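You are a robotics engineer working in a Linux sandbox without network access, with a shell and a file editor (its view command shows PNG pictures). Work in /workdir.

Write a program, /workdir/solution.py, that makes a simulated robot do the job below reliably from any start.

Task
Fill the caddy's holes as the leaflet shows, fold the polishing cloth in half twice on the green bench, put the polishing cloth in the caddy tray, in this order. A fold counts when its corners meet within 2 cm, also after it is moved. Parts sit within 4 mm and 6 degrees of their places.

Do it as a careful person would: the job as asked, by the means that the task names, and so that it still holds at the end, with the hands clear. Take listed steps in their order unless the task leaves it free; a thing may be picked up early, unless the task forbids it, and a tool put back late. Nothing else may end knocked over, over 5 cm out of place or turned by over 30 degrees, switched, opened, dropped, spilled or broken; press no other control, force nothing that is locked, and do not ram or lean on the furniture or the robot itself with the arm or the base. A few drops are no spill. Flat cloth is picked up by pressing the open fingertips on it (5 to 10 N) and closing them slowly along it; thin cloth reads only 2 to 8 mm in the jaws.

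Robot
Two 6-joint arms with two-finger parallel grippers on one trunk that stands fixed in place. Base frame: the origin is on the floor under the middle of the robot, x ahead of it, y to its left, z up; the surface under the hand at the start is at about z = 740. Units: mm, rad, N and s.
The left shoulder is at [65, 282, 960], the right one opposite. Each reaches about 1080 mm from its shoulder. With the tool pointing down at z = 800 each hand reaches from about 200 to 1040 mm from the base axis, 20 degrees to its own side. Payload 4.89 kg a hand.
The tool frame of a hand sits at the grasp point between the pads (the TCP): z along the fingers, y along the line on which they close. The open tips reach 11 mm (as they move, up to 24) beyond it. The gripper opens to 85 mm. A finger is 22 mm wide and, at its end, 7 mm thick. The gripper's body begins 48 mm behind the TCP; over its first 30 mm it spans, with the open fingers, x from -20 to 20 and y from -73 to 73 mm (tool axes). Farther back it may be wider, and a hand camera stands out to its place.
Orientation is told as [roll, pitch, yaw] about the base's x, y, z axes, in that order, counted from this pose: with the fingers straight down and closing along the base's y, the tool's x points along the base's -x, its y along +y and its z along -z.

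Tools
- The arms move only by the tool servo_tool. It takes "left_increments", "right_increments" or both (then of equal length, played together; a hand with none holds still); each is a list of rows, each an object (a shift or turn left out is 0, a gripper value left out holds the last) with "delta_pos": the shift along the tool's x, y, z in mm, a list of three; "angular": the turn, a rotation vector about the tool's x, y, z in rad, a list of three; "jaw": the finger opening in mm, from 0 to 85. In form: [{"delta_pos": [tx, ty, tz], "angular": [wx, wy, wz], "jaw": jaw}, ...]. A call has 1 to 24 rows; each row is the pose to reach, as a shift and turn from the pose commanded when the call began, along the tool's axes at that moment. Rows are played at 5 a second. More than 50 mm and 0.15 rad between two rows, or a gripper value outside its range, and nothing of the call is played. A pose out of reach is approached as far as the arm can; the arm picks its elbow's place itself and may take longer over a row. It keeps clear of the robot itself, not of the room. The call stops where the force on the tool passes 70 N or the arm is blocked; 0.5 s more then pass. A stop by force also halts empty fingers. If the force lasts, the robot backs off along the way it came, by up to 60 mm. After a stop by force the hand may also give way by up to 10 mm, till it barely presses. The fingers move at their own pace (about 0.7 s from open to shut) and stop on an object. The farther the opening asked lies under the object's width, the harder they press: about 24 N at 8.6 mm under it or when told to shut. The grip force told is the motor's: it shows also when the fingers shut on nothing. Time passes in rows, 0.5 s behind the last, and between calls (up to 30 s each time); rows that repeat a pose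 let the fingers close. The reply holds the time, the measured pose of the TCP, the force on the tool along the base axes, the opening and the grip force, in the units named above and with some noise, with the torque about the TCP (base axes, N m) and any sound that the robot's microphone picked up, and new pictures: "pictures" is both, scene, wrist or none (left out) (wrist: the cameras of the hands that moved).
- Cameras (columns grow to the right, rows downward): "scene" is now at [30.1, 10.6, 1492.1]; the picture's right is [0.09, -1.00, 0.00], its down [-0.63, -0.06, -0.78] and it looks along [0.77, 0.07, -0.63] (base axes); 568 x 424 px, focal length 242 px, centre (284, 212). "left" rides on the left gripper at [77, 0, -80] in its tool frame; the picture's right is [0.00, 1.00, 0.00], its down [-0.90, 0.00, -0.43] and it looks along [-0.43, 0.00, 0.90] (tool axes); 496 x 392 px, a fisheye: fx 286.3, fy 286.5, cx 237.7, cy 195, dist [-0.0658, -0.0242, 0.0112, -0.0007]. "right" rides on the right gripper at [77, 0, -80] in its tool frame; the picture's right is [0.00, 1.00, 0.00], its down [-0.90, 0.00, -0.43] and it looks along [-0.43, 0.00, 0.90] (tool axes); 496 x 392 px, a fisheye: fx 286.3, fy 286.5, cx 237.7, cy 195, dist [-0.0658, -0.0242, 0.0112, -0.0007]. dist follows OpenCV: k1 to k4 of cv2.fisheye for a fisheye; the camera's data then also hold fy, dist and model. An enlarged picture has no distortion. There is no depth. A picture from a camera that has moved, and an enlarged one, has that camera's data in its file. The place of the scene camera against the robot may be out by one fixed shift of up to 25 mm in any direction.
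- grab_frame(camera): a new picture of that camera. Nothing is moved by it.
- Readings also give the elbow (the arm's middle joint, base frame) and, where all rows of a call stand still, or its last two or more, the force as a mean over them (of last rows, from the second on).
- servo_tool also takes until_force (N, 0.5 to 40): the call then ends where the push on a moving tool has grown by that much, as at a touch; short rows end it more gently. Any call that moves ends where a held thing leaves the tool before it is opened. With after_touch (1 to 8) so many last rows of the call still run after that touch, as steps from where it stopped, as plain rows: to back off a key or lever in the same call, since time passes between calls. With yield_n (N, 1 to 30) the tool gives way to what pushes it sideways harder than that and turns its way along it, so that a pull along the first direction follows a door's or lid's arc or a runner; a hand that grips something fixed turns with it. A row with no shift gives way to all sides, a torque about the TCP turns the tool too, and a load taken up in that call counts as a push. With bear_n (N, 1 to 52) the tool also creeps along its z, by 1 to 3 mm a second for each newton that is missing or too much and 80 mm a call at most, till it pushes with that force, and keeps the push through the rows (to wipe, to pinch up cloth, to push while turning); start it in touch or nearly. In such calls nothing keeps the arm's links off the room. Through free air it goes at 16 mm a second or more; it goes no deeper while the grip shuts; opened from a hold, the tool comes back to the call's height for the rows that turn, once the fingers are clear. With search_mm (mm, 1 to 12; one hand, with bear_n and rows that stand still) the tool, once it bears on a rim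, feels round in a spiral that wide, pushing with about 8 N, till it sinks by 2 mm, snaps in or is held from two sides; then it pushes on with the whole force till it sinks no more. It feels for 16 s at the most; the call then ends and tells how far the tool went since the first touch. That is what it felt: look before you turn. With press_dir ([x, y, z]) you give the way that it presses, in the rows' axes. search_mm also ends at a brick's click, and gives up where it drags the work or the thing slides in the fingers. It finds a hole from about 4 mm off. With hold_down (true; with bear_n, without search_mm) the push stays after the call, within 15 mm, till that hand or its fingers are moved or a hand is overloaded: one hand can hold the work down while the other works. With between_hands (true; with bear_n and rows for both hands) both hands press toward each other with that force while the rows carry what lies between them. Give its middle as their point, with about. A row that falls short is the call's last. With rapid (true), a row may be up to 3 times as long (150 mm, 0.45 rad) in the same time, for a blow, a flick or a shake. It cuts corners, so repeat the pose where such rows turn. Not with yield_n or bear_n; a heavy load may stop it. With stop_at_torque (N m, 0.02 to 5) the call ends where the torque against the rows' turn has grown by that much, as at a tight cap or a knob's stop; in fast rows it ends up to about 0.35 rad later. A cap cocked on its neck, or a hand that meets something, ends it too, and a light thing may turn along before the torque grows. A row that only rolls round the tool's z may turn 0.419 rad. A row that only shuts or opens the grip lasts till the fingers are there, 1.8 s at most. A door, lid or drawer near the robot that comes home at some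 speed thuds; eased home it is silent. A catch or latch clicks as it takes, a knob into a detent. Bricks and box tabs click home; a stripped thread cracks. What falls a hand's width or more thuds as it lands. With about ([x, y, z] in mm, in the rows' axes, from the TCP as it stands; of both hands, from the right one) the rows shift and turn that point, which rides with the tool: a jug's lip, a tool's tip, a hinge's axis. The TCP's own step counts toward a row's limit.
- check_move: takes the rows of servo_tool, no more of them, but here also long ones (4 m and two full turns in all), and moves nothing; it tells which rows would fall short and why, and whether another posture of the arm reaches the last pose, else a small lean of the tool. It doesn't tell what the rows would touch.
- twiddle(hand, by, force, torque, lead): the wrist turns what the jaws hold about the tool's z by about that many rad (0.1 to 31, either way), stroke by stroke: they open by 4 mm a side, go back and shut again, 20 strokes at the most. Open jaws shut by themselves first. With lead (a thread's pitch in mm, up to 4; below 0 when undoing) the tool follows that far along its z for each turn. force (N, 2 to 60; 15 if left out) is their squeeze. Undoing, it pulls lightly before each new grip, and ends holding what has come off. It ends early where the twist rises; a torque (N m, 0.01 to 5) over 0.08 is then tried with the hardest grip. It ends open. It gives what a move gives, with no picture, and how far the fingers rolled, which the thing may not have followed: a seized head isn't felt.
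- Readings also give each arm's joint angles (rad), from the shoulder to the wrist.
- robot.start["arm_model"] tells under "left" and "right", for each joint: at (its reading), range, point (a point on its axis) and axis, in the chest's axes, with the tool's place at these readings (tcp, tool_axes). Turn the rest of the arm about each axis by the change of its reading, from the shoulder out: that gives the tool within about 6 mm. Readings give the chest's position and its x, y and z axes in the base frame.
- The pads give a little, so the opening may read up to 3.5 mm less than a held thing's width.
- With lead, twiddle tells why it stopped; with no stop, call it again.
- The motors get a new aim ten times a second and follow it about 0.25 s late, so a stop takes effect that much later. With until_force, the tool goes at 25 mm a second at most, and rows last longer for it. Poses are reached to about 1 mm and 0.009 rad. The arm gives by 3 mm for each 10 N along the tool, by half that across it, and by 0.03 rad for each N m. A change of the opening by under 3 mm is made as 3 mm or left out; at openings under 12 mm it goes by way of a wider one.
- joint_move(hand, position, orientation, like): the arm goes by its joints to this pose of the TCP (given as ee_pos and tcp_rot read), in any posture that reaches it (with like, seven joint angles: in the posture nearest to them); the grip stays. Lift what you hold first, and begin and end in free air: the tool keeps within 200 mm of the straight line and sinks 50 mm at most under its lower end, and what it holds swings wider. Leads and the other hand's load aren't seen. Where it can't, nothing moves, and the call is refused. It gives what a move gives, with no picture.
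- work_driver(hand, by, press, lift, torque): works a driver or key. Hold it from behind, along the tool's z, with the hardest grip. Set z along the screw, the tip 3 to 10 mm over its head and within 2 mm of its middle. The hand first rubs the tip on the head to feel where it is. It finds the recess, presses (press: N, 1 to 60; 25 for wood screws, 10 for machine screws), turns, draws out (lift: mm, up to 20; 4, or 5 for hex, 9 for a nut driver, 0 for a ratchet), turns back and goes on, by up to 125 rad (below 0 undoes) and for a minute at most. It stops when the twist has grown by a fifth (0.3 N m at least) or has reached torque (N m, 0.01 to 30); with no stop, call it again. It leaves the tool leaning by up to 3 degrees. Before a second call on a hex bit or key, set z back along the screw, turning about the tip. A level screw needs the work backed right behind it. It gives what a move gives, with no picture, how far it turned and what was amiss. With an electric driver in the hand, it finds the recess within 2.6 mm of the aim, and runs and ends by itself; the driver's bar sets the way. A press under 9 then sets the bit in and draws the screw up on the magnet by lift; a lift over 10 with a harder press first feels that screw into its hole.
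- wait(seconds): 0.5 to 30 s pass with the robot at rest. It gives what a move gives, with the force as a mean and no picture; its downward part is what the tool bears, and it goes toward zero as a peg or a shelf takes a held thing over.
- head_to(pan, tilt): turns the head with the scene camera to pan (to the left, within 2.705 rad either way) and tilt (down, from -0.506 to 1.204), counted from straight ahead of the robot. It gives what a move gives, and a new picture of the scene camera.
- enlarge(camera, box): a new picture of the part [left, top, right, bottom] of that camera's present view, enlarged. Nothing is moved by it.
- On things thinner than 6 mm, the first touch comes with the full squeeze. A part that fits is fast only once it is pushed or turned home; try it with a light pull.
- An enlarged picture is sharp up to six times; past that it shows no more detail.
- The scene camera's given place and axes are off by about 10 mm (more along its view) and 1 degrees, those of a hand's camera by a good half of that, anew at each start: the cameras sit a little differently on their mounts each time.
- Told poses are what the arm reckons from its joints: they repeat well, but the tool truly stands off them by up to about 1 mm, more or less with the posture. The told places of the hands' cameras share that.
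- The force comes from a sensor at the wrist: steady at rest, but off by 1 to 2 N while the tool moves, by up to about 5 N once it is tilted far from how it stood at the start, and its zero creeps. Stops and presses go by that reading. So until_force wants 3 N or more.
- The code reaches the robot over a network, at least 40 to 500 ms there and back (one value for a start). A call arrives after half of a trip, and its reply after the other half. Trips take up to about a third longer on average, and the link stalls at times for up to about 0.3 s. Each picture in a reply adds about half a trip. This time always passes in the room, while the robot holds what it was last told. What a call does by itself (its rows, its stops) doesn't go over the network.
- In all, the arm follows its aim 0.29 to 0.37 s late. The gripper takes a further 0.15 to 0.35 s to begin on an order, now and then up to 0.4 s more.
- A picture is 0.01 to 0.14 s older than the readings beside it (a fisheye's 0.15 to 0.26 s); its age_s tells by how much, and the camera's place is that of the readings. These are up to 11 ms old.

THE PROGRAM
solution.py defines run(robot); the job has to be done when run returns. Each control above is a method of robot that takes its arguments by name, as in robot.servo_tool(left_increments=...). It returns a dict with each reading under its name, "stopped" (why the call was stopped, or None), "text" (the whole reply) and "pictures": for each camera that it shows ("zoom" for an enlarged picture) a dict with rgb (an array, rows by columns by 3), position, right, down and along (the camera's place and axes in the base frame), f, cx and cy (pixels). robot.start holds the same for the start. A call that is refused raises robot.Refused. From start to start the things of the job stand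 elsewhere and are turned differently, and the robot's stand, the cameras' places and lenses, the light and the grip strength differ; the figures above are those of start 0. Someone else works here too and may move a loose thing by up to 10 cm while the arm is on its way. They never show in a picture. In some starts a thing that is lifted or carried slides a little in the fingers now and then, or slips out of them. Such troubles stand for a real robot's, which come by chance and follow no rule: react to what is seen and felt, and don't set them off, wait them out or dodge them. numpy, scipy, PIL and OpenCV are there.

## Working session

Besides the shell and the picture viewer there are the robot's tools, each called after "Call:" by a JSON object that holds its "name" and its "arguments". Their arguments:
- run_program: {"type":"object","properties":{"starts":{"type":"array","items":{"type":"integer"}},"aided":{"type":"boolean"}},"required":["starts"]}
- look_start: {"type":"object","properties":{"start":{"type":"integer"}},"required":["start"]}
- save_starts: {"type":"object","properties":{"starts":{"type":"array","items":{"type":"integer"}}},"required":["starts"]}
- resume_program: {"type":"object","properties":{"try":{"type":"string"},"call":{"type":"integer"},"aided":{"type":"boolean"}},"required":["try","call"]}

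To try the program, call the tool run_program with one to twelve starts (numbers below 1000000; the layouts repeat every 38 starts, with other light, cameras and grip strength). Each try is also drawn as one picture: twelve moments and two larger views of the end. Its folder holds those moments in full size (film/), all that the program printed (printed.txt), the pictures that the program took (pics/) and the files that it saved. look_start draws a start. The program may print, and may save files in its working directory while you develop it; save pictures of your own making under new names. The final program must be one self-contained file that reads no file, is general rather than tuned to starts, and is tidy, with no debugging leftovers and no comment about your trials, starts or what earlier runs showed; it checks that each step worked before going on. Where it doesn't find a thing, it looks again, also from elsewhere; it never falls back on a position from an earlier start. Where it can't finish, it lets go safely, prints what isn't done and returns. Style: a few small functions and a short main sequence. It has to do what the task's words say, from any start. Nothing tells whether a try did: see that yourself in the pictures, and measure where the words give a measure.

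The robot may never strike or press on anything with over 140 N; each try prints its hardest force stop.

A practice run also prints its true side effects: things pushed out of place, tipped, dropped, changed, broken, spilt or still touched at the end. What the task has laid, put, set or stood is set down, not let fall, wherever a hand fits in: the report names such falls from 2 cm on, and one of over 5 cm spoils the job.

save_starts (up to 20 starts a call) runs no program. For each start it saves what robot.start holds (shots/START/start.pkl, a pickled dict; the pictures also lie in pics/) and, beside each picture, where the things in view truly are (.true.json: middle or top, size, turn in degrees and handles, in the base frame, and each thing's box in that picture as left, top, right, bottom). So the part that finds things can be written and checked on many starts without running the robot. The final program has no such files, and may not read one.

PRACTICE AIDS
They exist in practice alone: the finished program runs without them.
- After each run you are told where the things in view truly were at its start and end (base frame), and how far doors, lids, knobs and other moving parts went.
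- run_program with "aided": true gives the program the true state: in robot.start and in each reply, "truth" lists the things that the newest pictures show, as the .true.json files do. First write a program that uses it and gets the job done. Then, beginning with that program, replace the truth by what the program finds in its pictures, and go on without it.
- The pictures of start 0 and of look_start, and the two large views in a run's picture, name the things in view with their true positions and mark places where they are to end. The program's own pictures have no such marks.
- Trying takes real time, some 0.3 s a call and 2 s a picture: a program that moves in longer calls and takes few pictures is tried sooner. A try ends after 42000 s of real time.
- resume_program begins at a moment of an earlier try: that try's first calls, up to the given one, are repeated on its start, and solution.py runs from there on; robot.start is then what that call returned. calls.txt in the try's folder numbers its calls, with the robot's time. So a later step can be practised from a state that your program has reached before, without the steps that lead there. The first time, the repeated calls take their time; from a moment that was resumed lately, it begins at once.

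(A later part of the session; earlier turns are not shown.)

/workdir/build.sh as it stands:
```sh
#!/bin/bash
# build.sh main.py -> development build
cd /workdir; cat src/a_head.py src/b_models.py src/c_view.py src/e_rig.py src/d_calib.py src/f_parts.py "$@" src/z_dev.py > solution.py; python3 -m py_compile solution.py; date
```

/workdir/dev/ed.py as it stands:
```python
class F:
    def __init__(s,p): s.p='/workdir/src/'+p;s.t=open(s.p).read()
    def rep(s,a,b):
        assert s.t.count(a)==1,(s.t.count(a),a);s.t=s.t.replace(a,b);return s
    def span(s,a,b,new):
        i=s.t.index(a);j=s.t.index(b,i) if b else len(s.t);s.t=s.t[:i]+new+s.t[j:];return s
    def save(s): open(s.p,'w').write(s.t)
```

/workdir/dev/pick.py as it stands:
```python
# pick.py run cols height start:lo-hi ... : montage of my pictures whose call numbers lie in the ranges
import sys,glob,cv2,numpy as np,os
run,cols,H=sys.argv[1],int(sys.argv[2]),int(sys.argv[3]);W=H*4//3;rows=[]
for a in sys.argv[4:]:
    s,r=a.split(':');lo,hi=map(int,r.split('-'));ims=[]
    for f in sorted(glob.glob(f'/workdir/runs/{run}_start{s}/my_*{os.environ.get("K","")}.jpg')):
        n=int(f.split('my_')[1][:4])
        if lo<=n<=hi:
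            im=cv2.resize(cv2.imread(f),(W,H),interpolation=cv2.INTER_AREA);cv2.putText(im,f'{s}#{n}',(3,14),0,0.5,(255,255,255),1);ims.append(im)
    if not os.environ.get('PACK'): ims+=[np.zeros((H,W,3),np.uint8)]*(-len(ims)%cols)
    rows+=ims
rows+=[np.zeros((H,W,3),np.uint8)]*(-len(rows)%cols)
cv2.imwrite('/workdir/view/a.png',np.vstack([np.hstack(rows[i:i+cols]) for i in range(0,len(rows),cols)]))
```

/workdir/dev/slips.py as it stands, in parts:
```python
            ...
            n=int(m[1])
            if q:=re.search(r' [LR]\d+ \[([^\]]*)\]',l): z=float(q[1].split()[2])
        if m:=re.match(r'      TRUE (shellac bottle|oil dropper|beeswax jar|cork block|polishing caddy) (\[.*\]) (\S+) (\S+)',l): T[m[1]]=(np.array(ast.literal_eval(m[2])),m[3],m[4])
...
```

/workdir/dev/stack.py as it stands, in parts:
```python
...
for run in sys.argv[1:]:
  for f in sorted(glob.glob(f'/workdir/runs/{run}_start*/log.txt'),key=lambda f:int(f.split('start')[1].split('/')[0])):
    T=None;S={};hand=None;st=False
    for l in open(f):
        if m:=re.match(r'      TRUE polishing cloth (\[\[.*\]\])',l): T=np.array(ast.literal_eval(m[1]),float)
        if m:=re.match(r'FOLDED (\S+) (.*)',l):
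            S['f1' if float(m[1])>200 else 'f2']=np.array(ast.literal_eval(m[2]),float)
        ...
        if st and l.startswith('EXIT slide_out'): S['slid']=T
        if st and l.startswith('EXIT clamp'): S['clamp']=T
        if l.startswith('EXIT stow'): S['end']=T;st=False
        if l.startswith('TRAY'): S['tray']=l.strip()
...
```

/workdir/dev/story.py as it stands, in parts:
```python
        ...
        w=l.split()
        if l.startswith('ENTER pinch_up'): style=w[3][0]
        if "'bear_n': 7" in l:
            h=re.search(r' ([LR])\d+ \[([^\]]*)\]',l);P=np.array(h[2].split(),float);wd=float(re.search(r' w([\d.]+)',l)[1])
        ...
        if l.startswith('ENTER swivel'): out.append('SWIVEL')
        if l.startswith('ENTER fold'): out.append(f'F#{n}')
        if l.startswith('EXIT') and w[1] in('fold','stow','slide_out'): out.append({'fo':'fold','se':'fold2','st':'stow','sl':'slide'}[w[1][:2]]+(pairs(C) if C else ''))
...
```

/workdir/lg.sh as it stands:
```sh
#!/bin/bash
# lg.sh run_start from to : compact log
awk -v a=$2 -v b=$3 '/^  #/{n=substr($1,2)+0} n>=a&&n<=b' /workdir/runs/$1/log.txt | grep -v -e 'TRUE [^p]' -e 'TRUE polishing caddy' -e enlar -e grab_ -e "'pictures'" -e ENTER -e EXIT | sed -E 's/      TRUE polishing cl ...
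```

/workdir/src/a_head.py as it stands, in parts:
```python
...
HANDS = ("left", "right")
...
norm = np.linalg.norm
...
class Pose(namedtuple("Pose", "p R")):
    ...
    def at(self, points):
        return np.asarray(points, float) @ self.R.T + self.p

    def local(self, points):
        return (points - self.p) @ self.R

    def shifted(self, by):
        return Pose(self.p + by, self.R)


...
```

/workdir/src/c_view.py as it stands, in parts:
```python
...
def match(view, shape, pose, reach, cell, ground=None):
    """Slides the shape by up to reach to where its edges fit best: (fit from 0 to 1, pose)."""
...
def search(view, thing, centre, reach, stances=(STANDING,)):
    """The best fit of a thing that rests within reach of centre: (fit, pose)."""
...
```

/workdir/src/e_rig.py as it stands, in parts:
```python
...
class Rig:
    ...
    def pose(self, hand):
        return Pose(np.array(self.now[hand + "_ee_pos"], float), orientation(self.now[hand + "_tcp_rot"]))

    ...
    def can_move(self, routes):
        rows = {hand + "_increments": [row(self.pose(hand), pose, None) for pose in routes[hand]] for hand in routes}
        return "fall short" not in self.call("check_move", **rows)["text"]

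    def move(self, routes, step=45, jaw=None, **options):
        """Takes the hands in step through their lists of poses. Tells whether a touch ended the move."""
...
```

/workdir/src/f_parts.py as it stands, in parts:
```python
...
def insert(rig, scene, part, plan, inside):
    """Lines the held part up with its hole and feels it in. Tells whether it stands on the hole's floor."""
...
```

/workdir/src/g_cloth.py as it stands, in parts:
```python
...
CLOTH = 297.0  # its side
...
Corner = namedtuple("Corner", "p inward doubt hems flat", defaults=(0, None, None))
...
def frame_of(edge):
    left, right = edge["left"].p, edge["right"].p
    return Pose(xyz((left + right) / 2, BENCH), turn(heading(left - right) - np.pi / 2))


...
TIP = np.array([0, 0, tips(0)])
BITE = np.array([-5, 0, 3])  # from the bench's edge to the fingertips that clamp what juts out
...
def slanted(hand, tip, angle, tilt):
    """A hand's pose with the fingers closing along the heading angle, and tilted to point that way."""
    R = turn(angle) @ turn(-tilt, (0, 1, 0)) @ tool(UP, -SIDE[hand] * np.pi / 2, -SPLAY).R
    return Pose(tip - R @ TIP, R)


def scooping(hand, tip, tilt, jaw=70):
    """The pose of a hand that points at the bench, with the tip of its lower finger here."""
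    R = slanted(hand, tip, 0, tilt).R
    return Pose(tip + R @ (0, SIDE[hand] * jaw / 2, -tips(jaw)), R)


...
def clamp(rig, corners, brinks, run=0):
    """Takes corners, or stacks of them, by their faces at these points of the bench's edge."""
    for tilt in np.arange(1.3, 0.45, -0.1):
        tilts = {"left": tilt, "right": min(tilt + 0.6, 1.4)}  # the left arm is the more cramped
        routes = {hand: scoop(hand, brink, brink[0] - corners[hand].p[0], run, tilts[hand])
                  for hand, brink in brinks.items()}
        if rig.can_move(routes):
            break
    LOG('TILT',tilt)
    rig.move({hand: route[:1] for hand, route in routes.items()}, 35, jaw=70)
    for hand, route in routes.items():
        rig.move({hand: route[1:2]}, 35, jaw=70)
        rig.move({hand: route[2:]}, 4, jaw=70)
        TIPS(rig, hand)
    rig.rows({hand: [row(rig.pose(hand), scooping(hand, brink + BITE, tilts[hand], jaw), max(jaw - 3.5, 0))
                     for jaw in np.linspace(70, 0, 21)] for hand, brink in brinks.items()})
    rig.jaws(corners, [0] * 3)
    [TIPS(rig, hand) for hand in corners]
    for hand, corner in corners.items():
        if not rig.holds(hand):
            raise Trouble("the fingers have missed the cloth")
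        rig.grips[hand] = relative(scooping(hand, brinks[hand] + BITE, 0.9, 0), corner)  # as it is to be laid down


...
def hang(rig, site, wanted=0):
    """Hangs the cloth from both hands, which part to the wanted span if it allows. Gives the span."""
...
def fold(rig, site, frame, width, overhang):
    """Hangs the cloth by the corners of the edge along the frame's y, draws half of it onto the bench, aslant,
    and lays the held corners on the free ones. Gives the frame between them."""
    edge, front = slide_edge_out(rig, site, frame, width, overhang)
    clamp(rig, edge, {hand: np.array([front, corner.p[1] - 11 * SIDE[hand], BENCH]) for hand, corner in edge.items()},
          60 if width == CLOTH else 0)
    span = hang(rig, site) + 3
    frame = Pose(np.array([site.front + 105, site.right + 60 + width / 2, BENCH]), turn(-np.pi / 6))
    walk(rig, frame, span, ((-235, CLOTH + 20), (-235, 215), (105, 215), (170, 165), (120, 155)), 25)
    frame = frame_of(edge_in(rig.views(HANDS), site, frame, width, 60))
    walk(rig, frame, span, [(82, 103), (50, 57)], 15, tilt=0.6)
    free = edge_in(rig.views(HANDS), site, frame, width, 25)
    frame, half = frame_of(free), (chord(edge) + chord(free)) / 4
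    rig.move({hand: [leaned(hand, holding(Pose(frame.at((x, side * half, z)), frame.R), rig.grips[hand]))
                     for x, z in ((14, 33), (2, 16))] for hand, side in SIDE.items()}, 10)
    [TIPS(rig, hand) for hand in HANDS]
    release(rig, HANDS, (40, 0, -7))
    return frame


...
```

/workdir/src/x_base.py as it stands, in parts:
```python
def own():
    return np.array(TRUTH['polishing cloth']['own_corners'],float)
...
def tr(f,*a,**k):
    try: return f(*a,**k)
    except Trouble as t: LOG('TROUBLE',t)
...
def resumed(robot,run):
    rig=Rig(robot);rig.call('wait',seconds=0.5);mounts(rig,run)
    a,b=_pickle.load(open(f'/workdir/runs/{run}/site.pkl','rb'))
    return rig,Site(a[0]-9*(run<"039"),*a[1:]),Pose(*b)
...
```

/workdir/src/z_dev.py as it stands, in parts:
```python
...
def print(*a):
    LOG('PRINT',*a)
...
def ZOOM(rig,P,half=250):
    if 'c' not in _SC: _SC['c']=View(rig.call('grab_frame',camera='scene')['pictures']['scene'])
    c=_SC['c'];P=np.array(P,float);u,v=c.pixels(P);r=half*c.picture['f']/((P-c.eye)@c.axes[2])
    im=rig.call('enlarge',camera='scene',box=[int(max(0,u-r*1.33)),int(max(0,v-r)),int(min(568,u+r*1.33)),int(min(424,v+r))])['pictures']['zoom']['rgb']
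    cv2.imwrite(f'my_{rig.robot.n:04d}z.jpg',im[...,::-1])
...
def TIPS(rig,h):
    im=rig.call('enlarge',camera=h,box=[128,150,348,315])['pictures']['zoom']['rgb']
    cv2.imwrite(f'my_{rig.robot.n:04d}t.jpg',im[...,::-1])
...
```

```bash
cd /workdir; PACK=1 K='[tc]' python3 dev/pick.py 100 4 260 88:305-322 80:226-232; grep -A3 -B3 JUT runs/100_start88/log.txt | grep -e JUT -e CLOSE | head -4; ./lg.sh 100_start80 228 233 | cut -c1-160
```

```text
CLOSE [570.  433.9] (568,432) d0 off[  3. 239.]
CLOSE [570. 145.] (568,146) d0 off[  5. 219.]
JUT 577.0 578.0 579.0
CLOSE [569.  431.6] (561,427) d0 off[  2. 277.]
  #228 L19 [550 206 1090] [  0  -7 -90] w1.6 R19 [551 -64 1090] [ 0 -7 90] w1.6 
   T 548,-70,785 | 524,210,797 | 551,214,1082 | 551,-71,1076
   T 551,-71,785 | 527,210,797 | 550,214,1082 | 551,-71,1076
  #230 L24 [665 255 978] [   0   -7 -120] w1.6 R24 [529 20 978] [ 0 -7 60] w1.6 
   T 508,27,673 | 506,306,741 | 669,263,969 | 526,15,965
  #231 L13 [803 175 917] [   0   -7 -120] w1.6 R13 [668 -59 918] [ 0 -7 60] w1.6 
   T 559,-4,756 | 703,235,757 | 807,182,908 | 665,-66,905
   T 559,-4,756 | 703,235,757 | 807,183,908 | 665,-66,905
CLOSE [706 247] (696,233) d30 off[  8. 122.]
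CLOSE [557 -10] (559,-5) d17 off[  1. 122.]
FREE [ -2.  130   2. ] [  -1.3 -143    2. ]
NEAT 274 29 17
PRINT Trying again: the cloth's edge does not lie flat
  #233 L12 [551 203 1091] [  0  -7 -90] w1.6 R12 [552 -63 1090] [ 0 -7 90] w1.6 
   T 510,-75,790 | 501,209,800 | 552,211,1082 | 552,-70,1077
```

View /workdir/view/a.png

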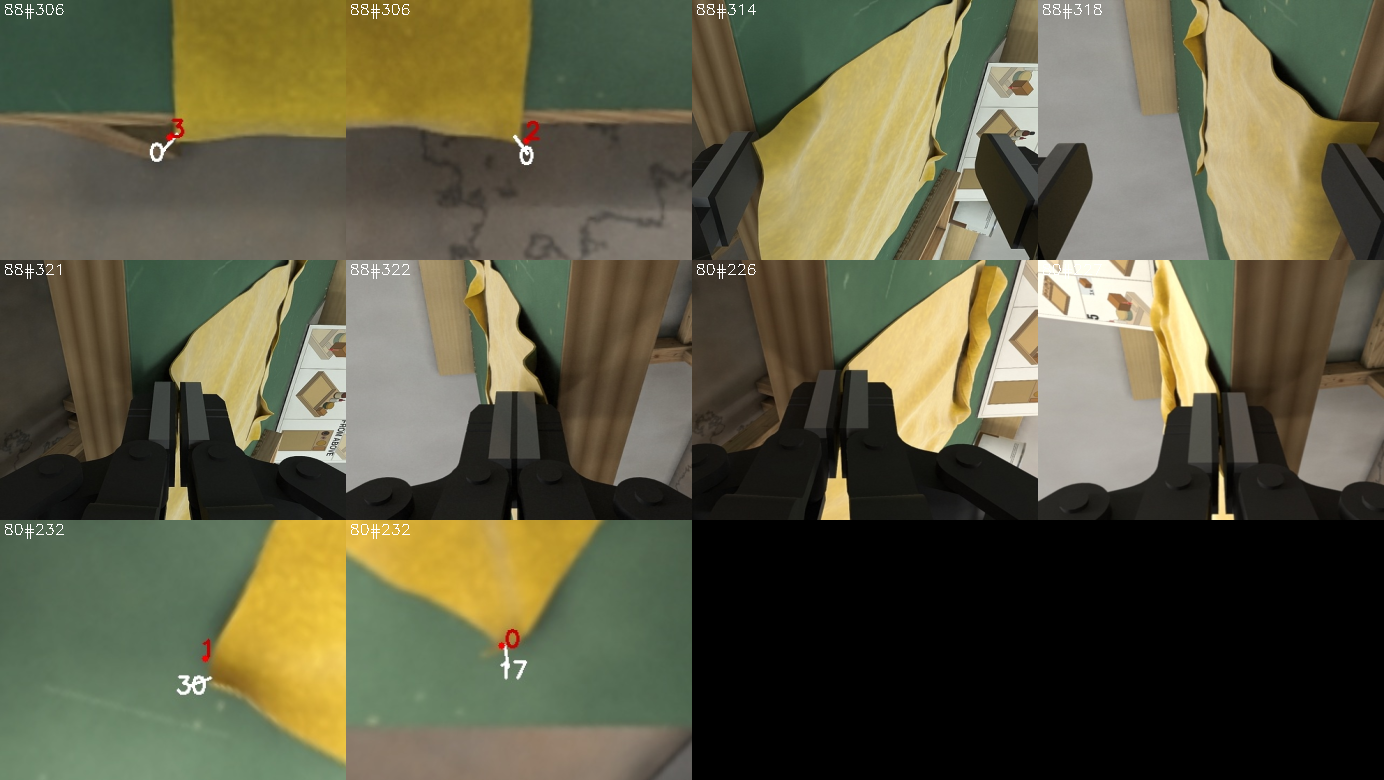

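```bash
cd /workdir; python3 - <<'E'
import sys;sys.path.insert(0,'dev')
from ed import F
f=F('g_cloth.py')
f.rep('''        if rig.can_move(routes):
            break
''','''        if rig.can_move({hand: routes[hand] + [scooping(hand, brink + BITE - 4, tilts[hand], 0)]
                         for hand, brink in brinks.items()}):
            break
''')
f.rep('''    span = hang(rig, site) + 3
''','''    BEND(rig, site)
    span = hang(rig, site) + 3
''')
f.save()
E
./lg.sh 100_start80 243 251 | cut -c1-150
cat > src/x1.py <<'E'
def BEND(rig,site):
    tips_={h:rig.pose(h).at(TIP) for h in HANDS}
    way={h:[rig.pose(h).shifted((60,0,110)),slanted(h,tips_[h]+(220,0,260),0,1.5),slanted(h,tips_[h]+(220,0,320),0,1.9),slanted(h,tips_[h]+(150,0,250),0,0.3)] for h in HANDS}
    rig.move({h:w[:3] for h,w in way.items()},35)
    ZOOM(rig,(tips_['left']+tips_['right'])/2+(220,0,250),200);[TIPS(rig,h) for h in HANDS]
    rig.move({h:w[3:] for h,w in way.items()},35)
def run(robot):
    rig,site,caddy=resumed(robot,'100_start80')
    C=own();_b.print(C.tolist());near=sorted(np.argsort(C[:,0])[:2],key=lambda i:-C[i,1])
    frame=frame_of({h:Corner(C[i],0) for h,i in zip(HANDS,near)})
    fr=tr(fold,rig,site,frame,CLOTH,13)
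    _b.print(near,fr.local(own()).round().tolist())
E
./build.sh src/g_cloth.py src/x_base.py src/x1.py
```

```text
  #243 L8 [715 61 1172] [  0   3 -18] w85 R8 [539 -518 1119] a0 w85 
SHEET 0.98 (570,-88) d12 (866,203) d14 (583,203) d30 (861,-84) d41
NEAT 291 29 11
SMOOTH [864 -87 742. ] [-69  71  -0. ]
  #245 L17 [540 520 1121] a0 w0.0 R17 [840 -63 792] [-3  0 44] w0.0 
  #246 R8 [838 -60 765] [-4  0 44] F[-0.6 -1.1 0.3] w0.0 {'until_force': 4} stopped in row 8 (right hand): touch
   T 570,-85,753 | 582,203,758 | 867,205,741 | 861,-84,741
  #247 R13 [851 -74 765] [-3  0 44] F[-1.3 0.1 2.9] w36 {'bear_n': 4}
   T 571,-85,754 | 582,203,759 | 867,206,741 | 860,-82,741
  #249 R4 [850 -73 853] [-3  0 44] w36 
   T 571,-85,754 | 582,203,759 | 867,206,741 | 861,-85,741
  #250 L12 [635 148 873] a0 w60 R12 [626 -38 874] a0 w60 
CLOSE [583 205] (584,203) d12 off[  3. 283.]
CLOSE [569 -90] (574,-86) d13 off[  3. 287.]
FREE [  1.1 145   2. ] [   3.9 -144.     2. ]
NEAT 289 12 12
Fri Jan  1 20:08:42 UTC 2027
```

Call:
{"name": "resume_program", "arguments": {"try": "100_start80", "call": 249, "aided": true}}

```text
start 80: the program ran to its end; ended at 705 s after 45 calls; force stops 0; side effects: none; picture: runs/101_start80/film.png
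truly, at the start (base frame, mm): polishing caddy middle [757.0, -415.0, 754.0], turned 34.0 degrees; shellac bottle middle [810.0, -43.0, 798.0], turned 24.0 degrees; oil dropper middle [928.0, -30.0, 791.0], turned 136.0 degrees; beeswax jar middle [866.0, 223.0, 767.0], turned -143.0 degrees; cork block middle [815.0, 43.0, 762.0], turned -20.0 degrees; polishing cloth middle [634.0, 184.0, 758.0], its own corners [[593.0, 288.0, 741.0], [672.0, 198.0, 740.0], [579.0, 105.0, 741.0], [643.0, 104.0, 771.0]], 19% lying open; green bench top [878.0, -20.0, 740.0], turned -90.0 degrees; caddy tray top [779.0, -447.0, 746.0], turned 34.0 degrees
truly, at the end (base frame, mm): polishing caddy middle [757.0, -415.0, 754.0], turned 34.0 degrees; shellac bottle middle [631.0, -369.0, 804.0], turned -2.0 degrees; oil dropper middle [671.0, -342.0, 797.0], turned -84.0 degrees; beeswax jar middle [717.0, -311.0, 773.0], turned 160.0 degrees; cork block middle [765.0, -279.0, 768.0], turned 34.0 degrees; polishing cloth middle [692.0, 100.0, 742.0], its own corners [[561.0, 15.0, 755.0], [709.0, 248.0, 750.0], [703.0, 264.0, 741.0], [565.0, 4.0, 744.0]], 51% lying open; green bench top [878.0, -20.0, 740.0], turned -90.0 degrees; caddy tray top [779.0, -448.0, 746.0], turned 34.0 degrees
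[[571.0, -85.0, 754.0], [582.0, 203.0, 759.0], [867.0, 206.0, 741.0], [861.0, -85.0, 741.0]]
[np.int64(1), np.int64(0)] [[-5.0, -140.0, 15.0], [3.0, 136.0, 10.0], [-10.0, 147.0, 1.0], [4.0, -147.0, 4.0]]
real 306
```

```bash
cd /workdir; ./lg.sh 101_start80 8 60 | cut -c1-170;  PACK=1 K='[tcz]' python3 dev/pick.py 101 5 220 80:0-60
```

```text
  #8 L4 [569 188 868] a1 w60 R4 [569 1.3 867] a1 w60 
   T 510,-48,750 | 508,239,749 | 798,254,741 | 803,-41,741
CLOSE [520.  239] (512,238) d15 off[  4. 286.]
CLOSE [520.  -49] (514,-49) d3 off[  4. 288.]
JUT 527 529 530
  #10 check t=None/48  left hand would fall short: row 2,3,4,5,6,7,8,9 (row 2: joint 4 at its end (1 is at the shoulder); short by 21 mm and 0.087 rad; another posture of
  #11 check t=None/48  left hand would fall short: row 8,9 (row 8: joint 4 at its end (1 is at the shoulder); short by 16 mm and 0.0 rad; another posture of the arm reach
  #12 check t=None/48  left hand would fall short: row 9 (row 9: joint 4 at its end (1 is at the shoulder); short by 5.0 mm and 0.0 rad; another posture of the arm reache
  #13 check t=None/48  every row is in reach
TILT 1.0
  #14 L17 [527 270 901] [ 29  -6 -93] w70 R17 [527 -80 901] [-29  -6  93] w70 
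  #15 L6 [509 171 750] [ 57  -4 -96] w70 
   T 510,-48,750 | 507,239,749 | 798,254,741 | 803,-41,741
  #16 L24 [529 200 781] [ 57  -4 -96] w70 
   T 510,-48,750 | 517,240,763 | 798,254,741 | 803,-41,741
  #17 L8 [530 229 781] [ 57  -4 -96] w70 
   T 510,-48,750 | 519,236,768 | 798,254,741 | 803,-41,741
  #19 R8 [493 18 749] [-80  -1  97] w70 
  #20 R24 [514 -10 780] [-81  -1  97] w70 
   T 516,-48,757 | 519,236,768 | 798,254,741 | 803,-41,741
  #21 R8 [514 -40 780] [-81  -1  97] w70 
   T 517,-47,760 | 519,236,768 | 798,254,741 | 803,-41,741
  #23 L21 [504 232 756] [ 58  -4 -96] w1.6 R21 [500 -41 747] [-80  -1  97] w1.6 
   T 514,-51,745 | 515,229,750 | 797,255,741 | 803,-40,741
  #24 L3 [504 232 756] [ 58  -4 -96] w1.6 R3 [500 -41 747] [-80  -1  97] w1.6 
  #27 L15 [721 232 1055] [109   2 -96] w1.6 R15 [721 -41 1054] [-109    3   96] w1.6 
   T 734,-51,1059 | 732,229,1059 | 764,260,798 | 765,-32,785
   T 734,-51,1059 | 732,229,1059 | 765,259,798 | 764,-32,785
   T 734,-51,1059 | 732,229,1059 | 765,259,798 | 754,-32,785
   T 734,-51,1059 | 732,229,1059 | 760,259,798 | 744,-31,785
   T 734,-51,1059 | 732,229,1059 | 754,260,798 | 739,-31,785
  #32 L14 [668 232 1016] [ 17  -7 -92] w1.6 R14 [667 -41 1016] [-17  -7  92] w1.6 
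   T 671,-50,1005 | 672,229,1005 | 710,257,741 | 718,-36,741
  #33 L8 [551 203 1091] [  0  -7 -90] w1.6 R8 [551 -64 1090] [ 0 -7 90] w1.6 
   T 551,-73,1079 | 552,200,1079 | 536,230,796 | 518,-60,786
   T 551,-73,1079 | 552,200,1079 | 546,230,795 | 530,-60,785
  #35 L24 [664 256 978] [   0   -7 -119] w1.6 R24 [528 21 978] [ 0 -7 60] w1.6 
   T 524,14,967 | 663,253,966 | 533,332,741 | 494,50,676
  #36 L13 [803 176 918] [   0   -7 -119] w1.6 R13 [667 -59 919] [ 0 -7 60] w1.6 
   T 663,-67,907 | 802,174,906 | 713,256,741 | 561,6,744
   T 663,-68,907 | 802,174,906 | 713,256,741 | 561,6,744
CLOSE [706 247] (714,254) d6 off[  2. 119.]
CLOSE [557 -10] (563,7) d34 off[  2. 125.]
FREE [  3.3 158   2. ] [  -4.1 -131    2. ]
NEAT 289 5.99 34
  #38 L10 [740 228 816] [  34   -6 -126] w1.6 R10 [599 -4.6 816] [-34  -6  62] w1.6 
   T 600,-16,807 | 745,221,807 | 710,259,741 | 564,6,744
CLOSE [715 257. ] (711,258) d0 off[ 2. 50.]
CLOSE [560   3.7] (566,7) d42 off[ 2. 41.]
FREE [ -4.2 146   2. ] [  -0.6 -144    2. ]
NEAT 291 0.0 0
  #40 L8 [701 253 771] [  52   -4 -126] w1.6 R8 [561 17 771] [-52  -4  65] w1.6 
   T 564,5,765 | 708,245,764 | 703,264,741 | 565,4,744
   T 564,5,765 | 708,245,765 | 703,264,741 | 565,4,744
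  #43 L2 [700 252 771] [  52   -4 -126] w11 R2 [560 17 771] [-52  -4  65] w11 
   T 568,6,769 | 711,239,766 | 703,264,741 | 565,4,744
  #44 L4 [705 250 778] [  52   -4 -126] w29 R4 [565 14 778] [-52  -4  65] w30 
   T 573,7,772 | 714,238,765 | 703,264,741 | 565,4,744
  #45 L9 [725 286 879] [  52   -4 -126] w29 R9 [543 -19 879] [-52  -4  65] w30 
   T 561,15,755 | 709,248,750 | 703,264,741 | 565,4,744
FOLDED 297 -5,-140,15 | 3,136,10 | -10,147,1 | 4,-147,4
```

View /workdir/view/a.png

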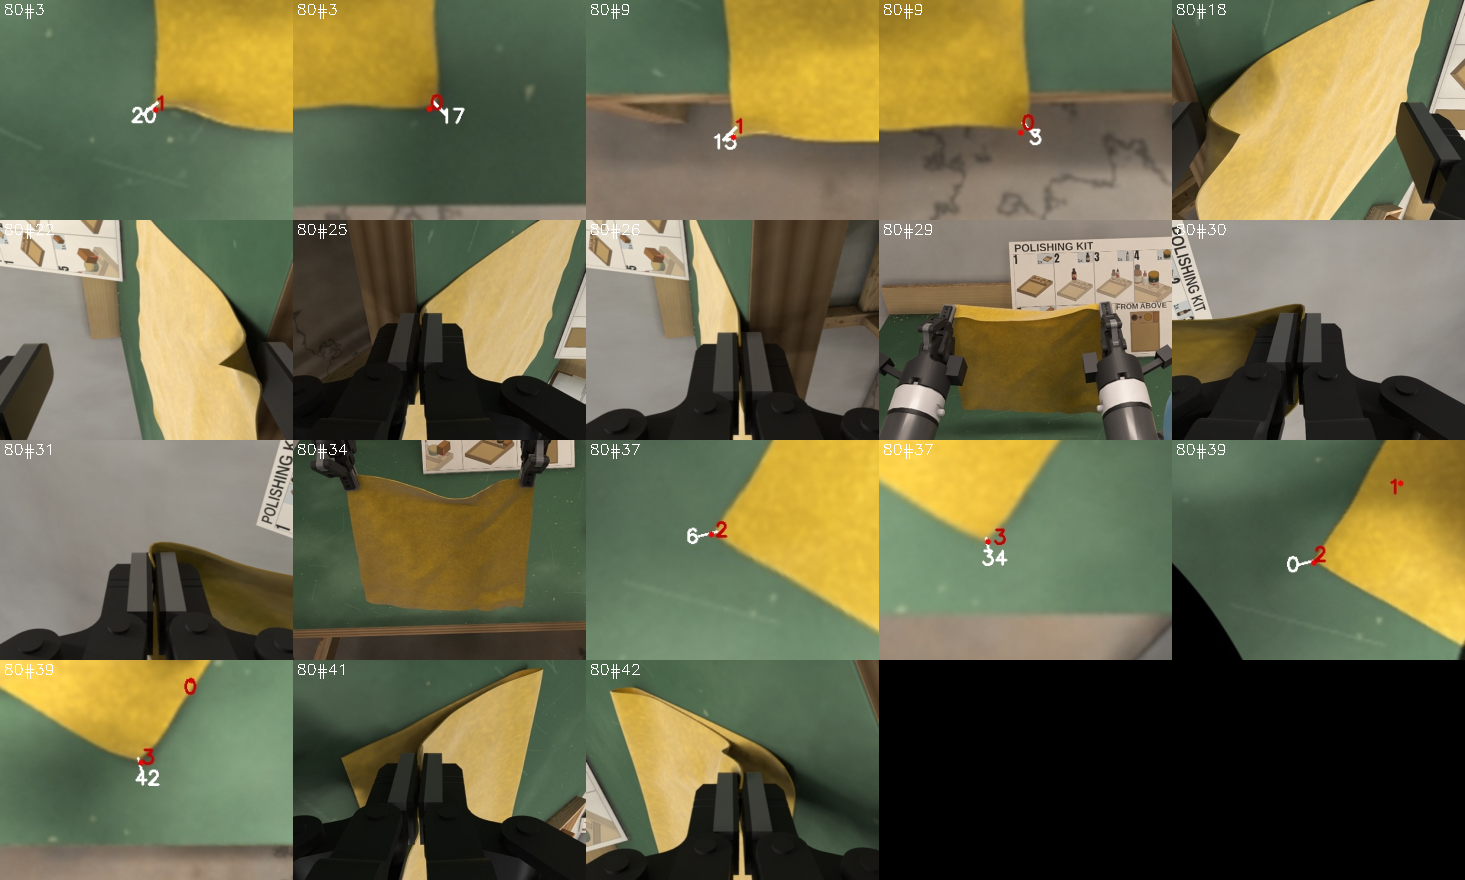

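```bash
cd /workdir; sed -i '/    BEND(rig, site)/d' src/g_cloth.py; cat > dev/rel.py <<'E'
# rel.py RUN...: corners during the stow's lay and release, (u inward, v, z over the floor) relative to the final mean; sorted bottom layer first
import sys,glob,re,ast,numpy as np
for run in sys.argv[1:]:
  for f in sorted(glob.glob(f'/workdir/runs/{run}_start*/log.txt'),key=lambda f:int(f.split('start')[1].split('/')[0])):
    T=None;seq=[];on=False;cad=None;done=None
    for l in open(f):
        if m:=re.match(r'      TRUE polishing caddy \[.*\] (\S+)',l): cad=float(m[1])
        if l.startswith('TRAY'):
            on=True;seq=[];w=re.sub(r'np.float64|[()]','',l).split()[1:];ang=float(w[1].strip(','))+float(w[2].strip(','));st=w[3]
        if on and (m:=re.match(r'  #(\d+) servo .* R\d+ \[([^\]]*)\] \[([^\]]*)\].* w(\S+)',l)): seq.append([m[1],m[3].split(),m[4],T])
        if m:=re.match(r'      TRUE polishing cloth (\[\[.*\]\])',l):
            T=np.array(ast.literal_eval(m[1]),float)
            if on and seq: seq[-1][3]=T
        if on and l.startswith('EXIT stow'): on=False;done=seq,T,ang,st
    if not done: continue
    seq,T,ang,st=done
    a=np.radians(ang+(cad if cad is not None else 0));R=np.array([[np.cos(a),-np.sin(a),0],[np.sin(a),np.cos(a),0],[0,0,1]]);o=[*T.mean(0)[:2],746]
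    print(f.split('/')[3],st,seq[-1][1])
    for n,rp,w,t in seq[-4:]:
        print('  ',w[:4].ljust(4),' | '.join('%3d %3d %3d'%tuple(p) for p in ((t-o)@R).round()),' ',round(max(np.linalg.norm(p-q) for p in t for q in t)))
E
python3 dev/rel.py 100; grep -m1 'TRUE polishing caddy' runs/100_start76/log.txt
```

```text
100_start76 0.4, ['-29', '-10', '-26']
   2.9   14   2  34 |  18   2  31 |  16  -4  33 |  17  -1  29   7
   12.0  12   1  33 |  15   2  31 |  14  -3  34 |  14   0  29   6
   30.4   8   1  30 |  13   2  27 |  11  -3  30 |  12  -1  26   6
   30.4  -5   0   9 |   5   4   8 |  -1  -3   9 |   1  -1   7   10
100_start78 0.4, ['-29', '-9', '11']
   3.2   15  10  28 |  17   4  28 |  15  -4  34 |  16  -8  35   19
   12.0  12  10  26 |  13   3  26 |  14  -5  34 |  14  -7  34   19
   30.0   8   9  24 |  10   2  24 |  10  -6  32 |  11  -8  31   19
   29.6   0   7   9 |   2   5   8 |  -2  -6  13 |   1  -6  12   14
100_start79 0.4, ['-29', '-10', '-1']
   3.2   17   3  35 |  21  -6  30 |  19   4  35 |  19   3  32   11
   11.9  17   4  35 |  19  -5  30 |  20   6  35 |  20   4  32   12
   29.6  14   5  33 |  15  -4  28 |  16   6  32 |  17   5  29   11
   29.6  -5   1   6 |  -1  -5   5 |   2   3  10 |   4   2   9   10
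100_start80 0.4, ['-29', '-10', '91']
   3.1   15   5  33 |  21  -3  20 |  13   0  35 |  14  -4  35   17
   12.1  17   7  35 |  17  -3  17 |   9   2  33 |  15  -1  34   21
   30.1  10   7  31 |  14  -4  13 |   4   3  29 |   9  -1  30   21
   30.1   0   7  17 |   9  -5   1 |  -8   0   7 |  -1  -2  13   21
100_start81 0.4, ['-29', '-10', '-4']
   3.2   16  -5  34 |  16   5  33 |  16   0  31 |  20  -1  28   10
   11.9  13  -5  32 |  13   4  30 |  13  -2  27 |  17   2  27   10
   29.9  10  -3  29 |   9   5  28 |  10  -1  26 |  15   3  24   10
   29.9  -2  -4   7 |  -3   3   6 |  -4  -1   1 |   8   3   6   13
100_start83 0.4, ['-30', '-9', '56']
   3.2   19   3  35 |  18   1  38 |  19   1  38 |  25  -4  30   11
   12.0  16   3  33 |  17   1  37 |  18   1  39 |  28  -3  32   14
   29.6  13   3  31 |  15   2  34 |  15   1  36 |  26  -2  30   14
   29.6  -4   4   2 |  -4   0   7 |  -2  -1   9 |  10  -2  13   20
100_start84 0.4, ['-30', '-9', '7']
   3.2   22  -2  34 |  20   0  35 |  22  -5  34 |  21   1  31   7
   11.9  17   0  33 |  16   2  34 |  17  -3  33 |  17   2  30   6
   30.5  14   1  30 |  12   3  31 |  12  -1  31 |  13   3  27   6
   30.5   3  -2   4 |   0   0   2 |  -3  -1   1 |  -1   4   1   8
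100_start85 0.55, ['-21', '-11', '-39']
   3.2   21   4  32 |  22  -1  32 |  22  -4  32 |  22  -2  28   8
   12.0  16   4  30 |  17   2  33 |  18  -3  32 |  19  -1  27   7
   30.4  11   5  26 |  13   3  28 |  13  -2  28 |  14  -1  24   7
   30.4  -4   3   1 |   2   1   7 |   0  -2   5 |   2  -2   2   9
100_start87 0.55, ['-16', '-14', '-42']
   2.8   23   2  35 |  23   0  36 |  23  -3  39 |  26  -3  31   9
   11.9  19   3  33 |  22   1  35 |  21   0  40 |  25  -1  32   9
   30.1  13   3  30 |  15   2  32 |  15   1  35 |  21   0  28   9
   30.1  -4   2   1 |  -3   0   7 |  -2  -1  12 |   9  -1  11   17
100_start88 0.4, ['-29', '-10', '151']
   3.3   19  -2  34 |  23   4  30 |  20  -3  37 |  19   1  36   11
   11.9  14  -3  32 |  22   2  32 |  17  -4  36 |  16   0  35   9
   29.7  11  -4  31 |  19   3  29 |  13  -5  34 |  12   0  33   10
   29.7  -6  -2   2 |  11   5  17 |  -1  -3  12 |  -4   0   8   23
      TRUE polishing caddy [767.0, -276.0, 754.0] -172.0 0
```

```bash
cd /workdir; cat > dev/layers.py <<'E'
# layers.py RUN...: top, 2nd, 3rd layer's corner relative to the bottom one: after fold 2 (x into the cloth, y outward, z) and in the tray (u inward, v, z)
import sys,glob,re,ast,numpy as np
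A=[];B=[]
for run in sys.argv[1:]:
  for f in sorted(glob.glob(f'/workdir/runs/{run}_start*/log.txt'),key=lambda f:int(f.split('start')[1].split('/')[0])):
    T=None;S={};cad=52
    for l in open(f):
        if m:=re.match(r'      TRUE polishing caddy \[.*\] (\S+)',l): cad=float(m[1])
        if m:=re.match(r'      TRUE polishing cloth (\[\[.*\]\])',l): T=np.array(ast.literal_eval(m[1]),float)
        if l.startswith('ENTER fold'): P=None
        if l.startswith('EXIT clamp'): P=T
        if m:=re.match(r'FOLDED (\S+) (.*)',l):
            c=np.array(ast.literal_eval(m[2]),float)
            if float(m[1])>200:
                held=list(np.argsort(P[:,0])[:2]);free=[i for i in range(4) if i not in held]
                held.sort(key=lambda i:c[i,1]);free.sort(key=lambda i:c[i,1]);order=[held[0],free[0],free[1],held[1]];S['f1']=c[order]
            else: S['f2']=c[order]
        if l.startswith('TRAY'): w=re.sub(r'np.float64|[(),]','',l).split()[1:];ang=np.radians(float(w[1])+float(w[2])+cad)
        if l.startswith('EXIT stow'): S['end']=T[order]@np.array([[np.cos(ang),-np.sin(ang),0],[np.sin(ang),np.cos(ang),0],[0,0,1]])
    if 'end' not in S: continue
    a=S['f2'][:3]-S['f2'][3];b=S['end'][:3]-S['end'][3];e=S['end'];g=max(np.linalg.norm(p-q) for p in e for q in e)
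    fm=lambda a:' |'.join('%4d%4d%4d'%tuple(p) for p in a.round())
    print(f.split('/')[3].replace('_start',':').ljust(7),fm(a),'  ||',fm(b),' ',round(g))
    if g<30: A.append(a);B.append(b)
print('median ',fm(np.median(A,0)),'  ||',fm(np.median(B,0)));np.save('/workdir/view/ends.npy',B)
E
python3 dev/layers.py 091 097 100
```

```text
091:20    11 -22   7 |   2   6   1 |  -8 -10   1   ||   27  -7   5 |  -3   3   1 |   2 -14   4   32
091:21    -2  -8   4 |  -1   1   5 |  -1  -5   1   ||    5  -5   5 |  -2  -2   5 |   2  -8   0   9
091:31   -13  -8   1 |  -4   3   3 |  -6  -8   0   ||    0  -7  10 |  -1   1   9 |   2 -10   6   12
091:44    -9   1   6 |  -6   1   6 |  -7   1   0   ||   -2  -6   7 |  -3  -6   6 |  -4  -6   0   9
091:51     4  20   2 |   2  19  -1 |  -4  16  -2   ||   -4  12   6 |  -8  12   1 |  -9   7   0   14
091:54    -2   4   2 |  -3   6   0 |  -5  -6   2   ||   -1   4   2 |  -4   1   0 |   1  -9   2   13
091:66    -2  -2   8 |  -3   3   6 |  -7  -5   4   ||    3  -3   9 |  -2  -4   9 |   1  -9   6   11
097:20    -3  -2   6 |  -2   2   1 |  -3  -5   0   ||    5  -1   5 |  -1   0   1 |   3  -6   2   8
100:76     5   2   3 |  -1   0   2 |   4   0  -1   ||   10   4  -1 |   4  -3   0 |   6  -1  -2   10
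100:78    -9  -8   8 |  -5  -5   6 |  -3  -3   0   ||    1 -14   3 |  -2 -13   4 |   2  -3  -1   14
100:79     4  13   2 |   5   9   1 |   2   9   1   ||    3   8   5 |   5   8   4 |  -4   6   1   10
100:80     6   7  16 |  -2   1   6 |  -1   7   2   ||   -8  12  16 | -10   2  12 | -16   5   6   21
100:81     4  -2   5 |  -5   1   4 |   3   6   4   ||   12   3   5 |   2  -4   6 |   1   3   5   13
100:83     1  -9  10 |  -4  -1   4 |  -3   0   2   ||   15  -6  11 |   2  -5   7 |   1  -4   5   20
100:84    -4   0   2 |  -4   3   1 |  -7   1   0   ||    4  -6   3 |   1  -4   1 |  -2  -5   0   8
100:85    -1   0   4 |  -2  -2   1 |   0  -3   1   ||    6  -2   6 |   4  -5   4 |   6  -5   1   9
100:87     1  -4   5 |  -5   0   5 |  -2  -1   2   ||   13  -2  10 |   2  -3  11 |   2  -1   6   17
100:88    10   0  14 |  -2   1   7 |   2   3   6   ||   17   6  15 |   6  -2  10 |   2   2   6   23
median    -1   0   5 |  -3   1   4 |  -3   0   1   ||    4  -2   6 |  -1  -3   5 |   1  -4   2
```

```bash
cd /workdir; python3 - <<'E'
import numpy as np
B=np.load('view/ends.npy')
def gaps(d2,d1):
    out=[]
    for b in B:
        e=np.r_[b,[[0,0,0]]].astype(float)
        e[:2,:2]+=np.array([d2[0]-d2[1],d2[0]+d2[1]])/2**.5
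        e[[0,3],:2]+=np.array([d1,-d1])/2**.5
        out.append(max(np.linalg.norm(p-q) for p in e for q in e))
    return np.array(out)
for d2,d1 in (((0,0),0),((-2,2),0),((-2,4),0),((0,3),0),((-2,2),-2),((0,2),-2),((-1,2),2),((-3,3),0),((-1,3),-2)):
    g=gaps(d2,d1);print(d2,d1,np.sort(g).round().astype(int),round((g**4).mean()**.25,1))
E
```

```text
(0, 0) 0 [ 8  8  9  9  9 10 10 11 12 13 13 14 14 17 20 21 23] 15.4
(-2, 2) 0 [ 7  8  9  9 10 10 10 11 12 13 14 14 15 16 17 22 23] 15.1
(-2, 4) 0 [ 5  8  9 10 11 11 12 12 12 13 14 15 16 16 18 21 24] 15.5
(0, 3) 0 [ 5  8  9 10 11 11 11 11 12 12 15 15 16 17 17 23 24] 15.7
(-2, 2) -2 [ 7  9 10 10 10 10 10 12 13 14 15 15 15 16 17 22 23] 15.3
(0, 2) -2 [ 7  9 10 10 10 11 11 12 13 14 14 15 15 16 18 23 23] 15.7
(-1, 2) 2 [ 6  7  9 10 10 10 11 11 12 13 13 14 15 18 18 22 23] 15.4
(-3, 3) 0 [ 6  8  9 10 11 11 11 11 12 14 14 14 15 17 17 21 23] 15.2
(-1, 3) -2 [ 7 10 10 10 11 11 11 12 13 14 14 14 16 17 17 22 23] 15.6
```

```bash
cd /workdir; cat > dev/curl.py <<'E'
# curl.py RUN...: heights of the corners on the open cloth (R, far R, far L, L), after fold 1, fold 2 and at the end; pinch history
import sys,glob,re,ast,numpy as np
for run in sys.argv[1:]:
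  for f in sorted(glob.glob(f'/workdir/runs/{run}_start*/log.txt'),key=lambda f:int(f.split('start')[1].split('/')[0])):
    T=None;S={};hist=['']*4;style='t';O=[None,None]
    for l in open(f):
        if m:=re.match(r'      TRUE polishing cloth (\[\[.*\]\])',l): T=np.array(ast.literal_eval(m[1]),float)
        if l.startswith('ENTER pinch_up'): style=l.split()[3][0]
        if "'bear_n': 7" in l:
            P=np.array(re.search(r' [LR]\d+ \[([^\]]*)\]',l)[1].split(),float);d=np.linalg.norm(T[:,:2]-P[:2],axis=1)
            if d.min()<(60 if style=='h' else 24): hist[d.argmin()]+=style
        if l.startswith('ENTER fold'): O=T
        if l.startswith('EXIT clamp'): P=T
        if m:=re.match(r'FOLDED (\S+) (.*)',l):
            c=np.array(ast.literal_eval(m[2]),float)
            if float(m[1])>200:
                held=list(np.argsort(P[:,0])[:2]);free=[i for i in range(4) if i not in held]
                held.sort(key=lambda i:c[i,1]);free.sort(key=lambda i:c[i,1]);order=[held[0],free[0],free[1],held[1]];S['f1']=c[order];S['open']=O[order]-740
            else: S['f2']=c[order]
        if l.startswith('EXIT stow'): S['end']=T[order]-746
    if 'end' not in S: continue
    e=S['end'];g=max(np.linalg.norm(p-q) for p in e for q in e)
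    print(f.split('/')[3].replace('_start',':').ljust(7),*['%3d%3d%3d%3d  |'%tuple(S[k][:,2]) for k in ('open','f1','f2','end')],round(g),[hist[i] for i in order])
E
python3 dev/curl.py 079 082 083 084 085 086 087 091 097 100 2>&1 | tail -40
```

```text
079:3     1 17 11  1  |   6  5  1  6  |   3  3  1  1  |   1  5  1  0  | 128 ['', 'tt', 'ttt', 'tt']
079:9     1 22 21  1  |   1  1  1  6  |   3  3  2  1  |   5  5  4  1  | 8 ['tt', 'h', 'h', 't']
082:1     1 12 14  8  |   3  5  5 16  |   7  8  3  1  |   4 10  5  1  | 33 ['t', 't', 't', 't']
082:4     2 18 11 15  |   9  1  1 28  |  13  3  6  1  |   9  2  5  1  | 10 ['ttt', 'h', 'th', 'tt']
082:8     1 12 13  2  |   9  1  1  1  |   8  3  3  2  |   7  3  3  2  | 8 ['t', 'h', 'h', 't']
082:22    5 13 14  1  |  12  1  1  1  |  15 11  9  8  |  11  6  4  4  | 9 ['', 'h', 'h', 't']
082:24    1 22  6  1  |   5  3  4 12  |  14  9  5  1  |   8  7  4  1  | 15 ['', 'tt', 't', '']
082:25    1  8 25  1  |   3  2  1 10  |   7  6  5  2  |   7  8  6  1  | 9 ['', 't', 't', 't']
082:27    7  8 10  9  |  18  1  1 13  |  15  5  5  2  |  14  7  6  2  | 13 ['tt', 'ttt', 'tt', 'tttt']
091:20    1  3  2 15  |   2  1  3 17  |   8  2  2  1  |   6  2  5  1  | 32 ['tttt', 'ttt', 'tt', 'ttt']
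091:21    1  4  1  1  |   5  5  1  1  |   5  6  2  1  |   6  6  1  1  | 9 ['', 't', 't', 't']
091:31    2 23 35  1  |  11  6  1  2  |   2  4  1  1  |  13 12  9  3  | 12 ['', 't', 'tt', 't']
091:44    1  8  6  7  |   7  6  5 14  |   7  7  1  1  |   8  7  1  1  | 9 ['', 't', 't', '']
091:51    2  3  1  1  |   2  1  3  2  |   5  2  1  3  |   8  3  2  2  | 14 ['', 't', 't', '']
091:54    1  3  3  1  |   1  1  1  5  |   3  1  3  1  |   3  1  3  1  | 13 ['ttt', 'h', 'h', 't']
091:66    1  7 27  5  |   8  3  1  2  |   9  7  5  1  |  10 10  7  1  | 11 ['', 't', 't', 't']
097:20    1  3  2 15  |   4  1  4 16  |   7  2  1  1  |   6  2  3  1  | 8 ['', '', '', '']
100:76    1  2  2  1  |   3  1  1  1  |  11 10  7  8  |   8  9  7  9  | 10 ['t', 'h', 'h', 't']
100:78    9  1 21  1  |  15 11  1 13  |  11  9  3  3  |  12 13  8  9  | 14 ['', 'tt', 'ttt', 'tttttt']
100:79    1  3  5  1  |   5  4  1  2  |   6  5  5  4  |  10  9  6  5  | 10 ['', '', 't', '']
100:80   14  1  1 19  |  16  5  1 10  |  17  7  3  1  |  17 13  7  1  | 21 ['tt', '', '', 'tt']
100:81    1 10 16  1  |   6  4  1  3  |   6  5  5  1  |   6  7  6  1  | 13 ['t', 't', 'ttt', '']
100:83    8  5 16  1  |  13  4  1 10  |  13  7  5  3  |  13  9  7  2  | 20 ['', 'ttt', 'ttt', 't']
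100:84    1  1  5  1  |   3  1  2  3  |   3  2  1  1  |   4  2  1  1  | 8 ['tttt', 'h', 'ttttth', 't']
100:85    1  2 11  6  |   1  1  1  3  |   5  2  2  1  |   7  5  2  1  | 9 ['t', 'h', 'h', 'tt']
100:87    1  7 27  1  |   5  4  1  6  |   8  8  5  3  |  11 12  7  1  | 17 ['t', 't', 't', 't']
100:88   16 14 21 10  |  14  1  1  2  |  17 10  9  3  |  17 12  8  2  | 23 ['h', 'ttt', 'tt', 'tht']
```

```bash
cd /workdir; cat > dev/par.py <<'E'
import sys,glob,re,ast,numpy as np
rows=[]
for run in sys.argv[1:]:
  for f in sorted(glob.glob(f'/workdir/runs/{run}_start*/log.txt')):
    T=None;sh=None;k=9
    for l in open(f):
        if m:=re.match(r'      TRUE polishing cloth (\[\[.*\]\])',l): T=np.array(ast.literal_eval(m[1]),float)
        if l.startswith('SHEET'): cover=float(l.split()[1]);sh=np.array([[float(a),float(b)] for a,b in re.findall(r'\((-?\d+),(-?\d+)\)',l)])
        if l.startswith('ENTER slide_edge_out') and cover>0.7: k=0
        if l.startswith('CLOSE') and k<2:
            k+=1;m=re.search(r'\((-?\d+),(-?\d+)\) d(\d+)',l)
            if not m: continue
            p=np.array([float(m[1]),float(m[2])]);q=sh[np.linalg.norm(sh-p,axis=1).argmin()];t=T[np.linalg.norm(T[:,:2]-p,axis=1).argmin()];s=np.array([1,1 if k==1 else -1])
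            rows.append((t[2]-740,f.split('/')[3][:3]+f.split('start')[1][:2],'LR'[k-1],*((q-p)*s),*((p-t[:2])*s),int(m[3])))
for r in sorted(rows): print('%3d %s %s far-near %4d %4d  near-true %4d %4d d%d'%r)
E
python3 dev/par.py 082 091 100 | awk 'NR%3==0 || $1>3'; ls runs/100_start80/pics | tail -5
```

```text
  1 08210 L far-near    1   -1  near-true    0   -3 d0
  1 08210 R far-near    1    1  near-true    1    0 d0
  1 08224 L far-near    1    1  near-true    0   -1 d0
  1 08225 R far-near    1    0  near-true    0   -1 d22
  1 0824/ R far-near    1    1  near-true    2    0 d0
  1 09121 L far-near    0    0  near-true    2    0 d0
  1 09144 R far-near   -1    0  near-true    0   -1 d5
  1 09154 R far-near    2   -1  near-true    1   -2 d0
  1 10076 L far-near   -1   -1  near-true    1   -2 d12
  1 10079 L far-near   -1    0  near-true    1    0 d25
  1 10081 L far-near    1    1  near-true    2    2 d0
  1 10084 L far-near    0   -1  near-true    0   -2 d0
  1 10087 L far-near   -1    0  near-true   -1   -1 d11
  1 10088 R far-near   -2    0  near-true    0   -2 d0
  2 09131 R far-near    0   -1  near-true   -1   -1 d23
  4 08210 R far-near    0   -1  near-true    1    0 d0
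  5 08222 R far-near    0    1  near-true    1   -1 d13
  5 0824/ L far-near    3    2  near-true    1    0 d0
  5 0824/ R far-near    0    1  near-true    2    0 d23
  5 09166 L far-near    1    2  near-true   -2    0 d22
  6 09171 L far-near    0    2  near-true    1    0 d22
  6 10085 L far-near  -10   -4  near-true    1    2 d12
  7 08227 R far-near    0   -1  near-true    0    1 d0
  7 09144 L far-near   -1    0  near-true    1    1 d24
  8 0821/ L far-near   -3   -2  near-true    1    1 d16
  8 09171 R far-near    6   -3  near-true    0   -1 d44
  8 10083 R far-near   -2   -5  near-true    0    0 d56
  9 08210 L far-near   -2   -1  near-true    1    1 d0
  9 08227 L far-near   11   -9  near-true    3    3 d0
  9 10078 R far-near    8   17  near-true    0    1 d22
 10 10080 R far-near    3    3  near-true    2    0 d52
 10 10088 L far-near    4    3  near-true   -1   -2 d13
 14 10080 R far-near   -4    2  near-true    3    1 d13
 15 0824/ L far-near   -2  -11  near-true    0    2 d17
 15 09120 L far-near    3   -4  near-true    2    3 d44
 16 10088 R far-near   20    2  near-true    2    2 d33
 18 0824/ L far-near   -3   -1  near-true    2    2 d3
 19 10080 L far-near   -1    0  near-true    2    0 d12
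413_right.png
415_left.json
415_left.png
415_right.json
415_right.png
```

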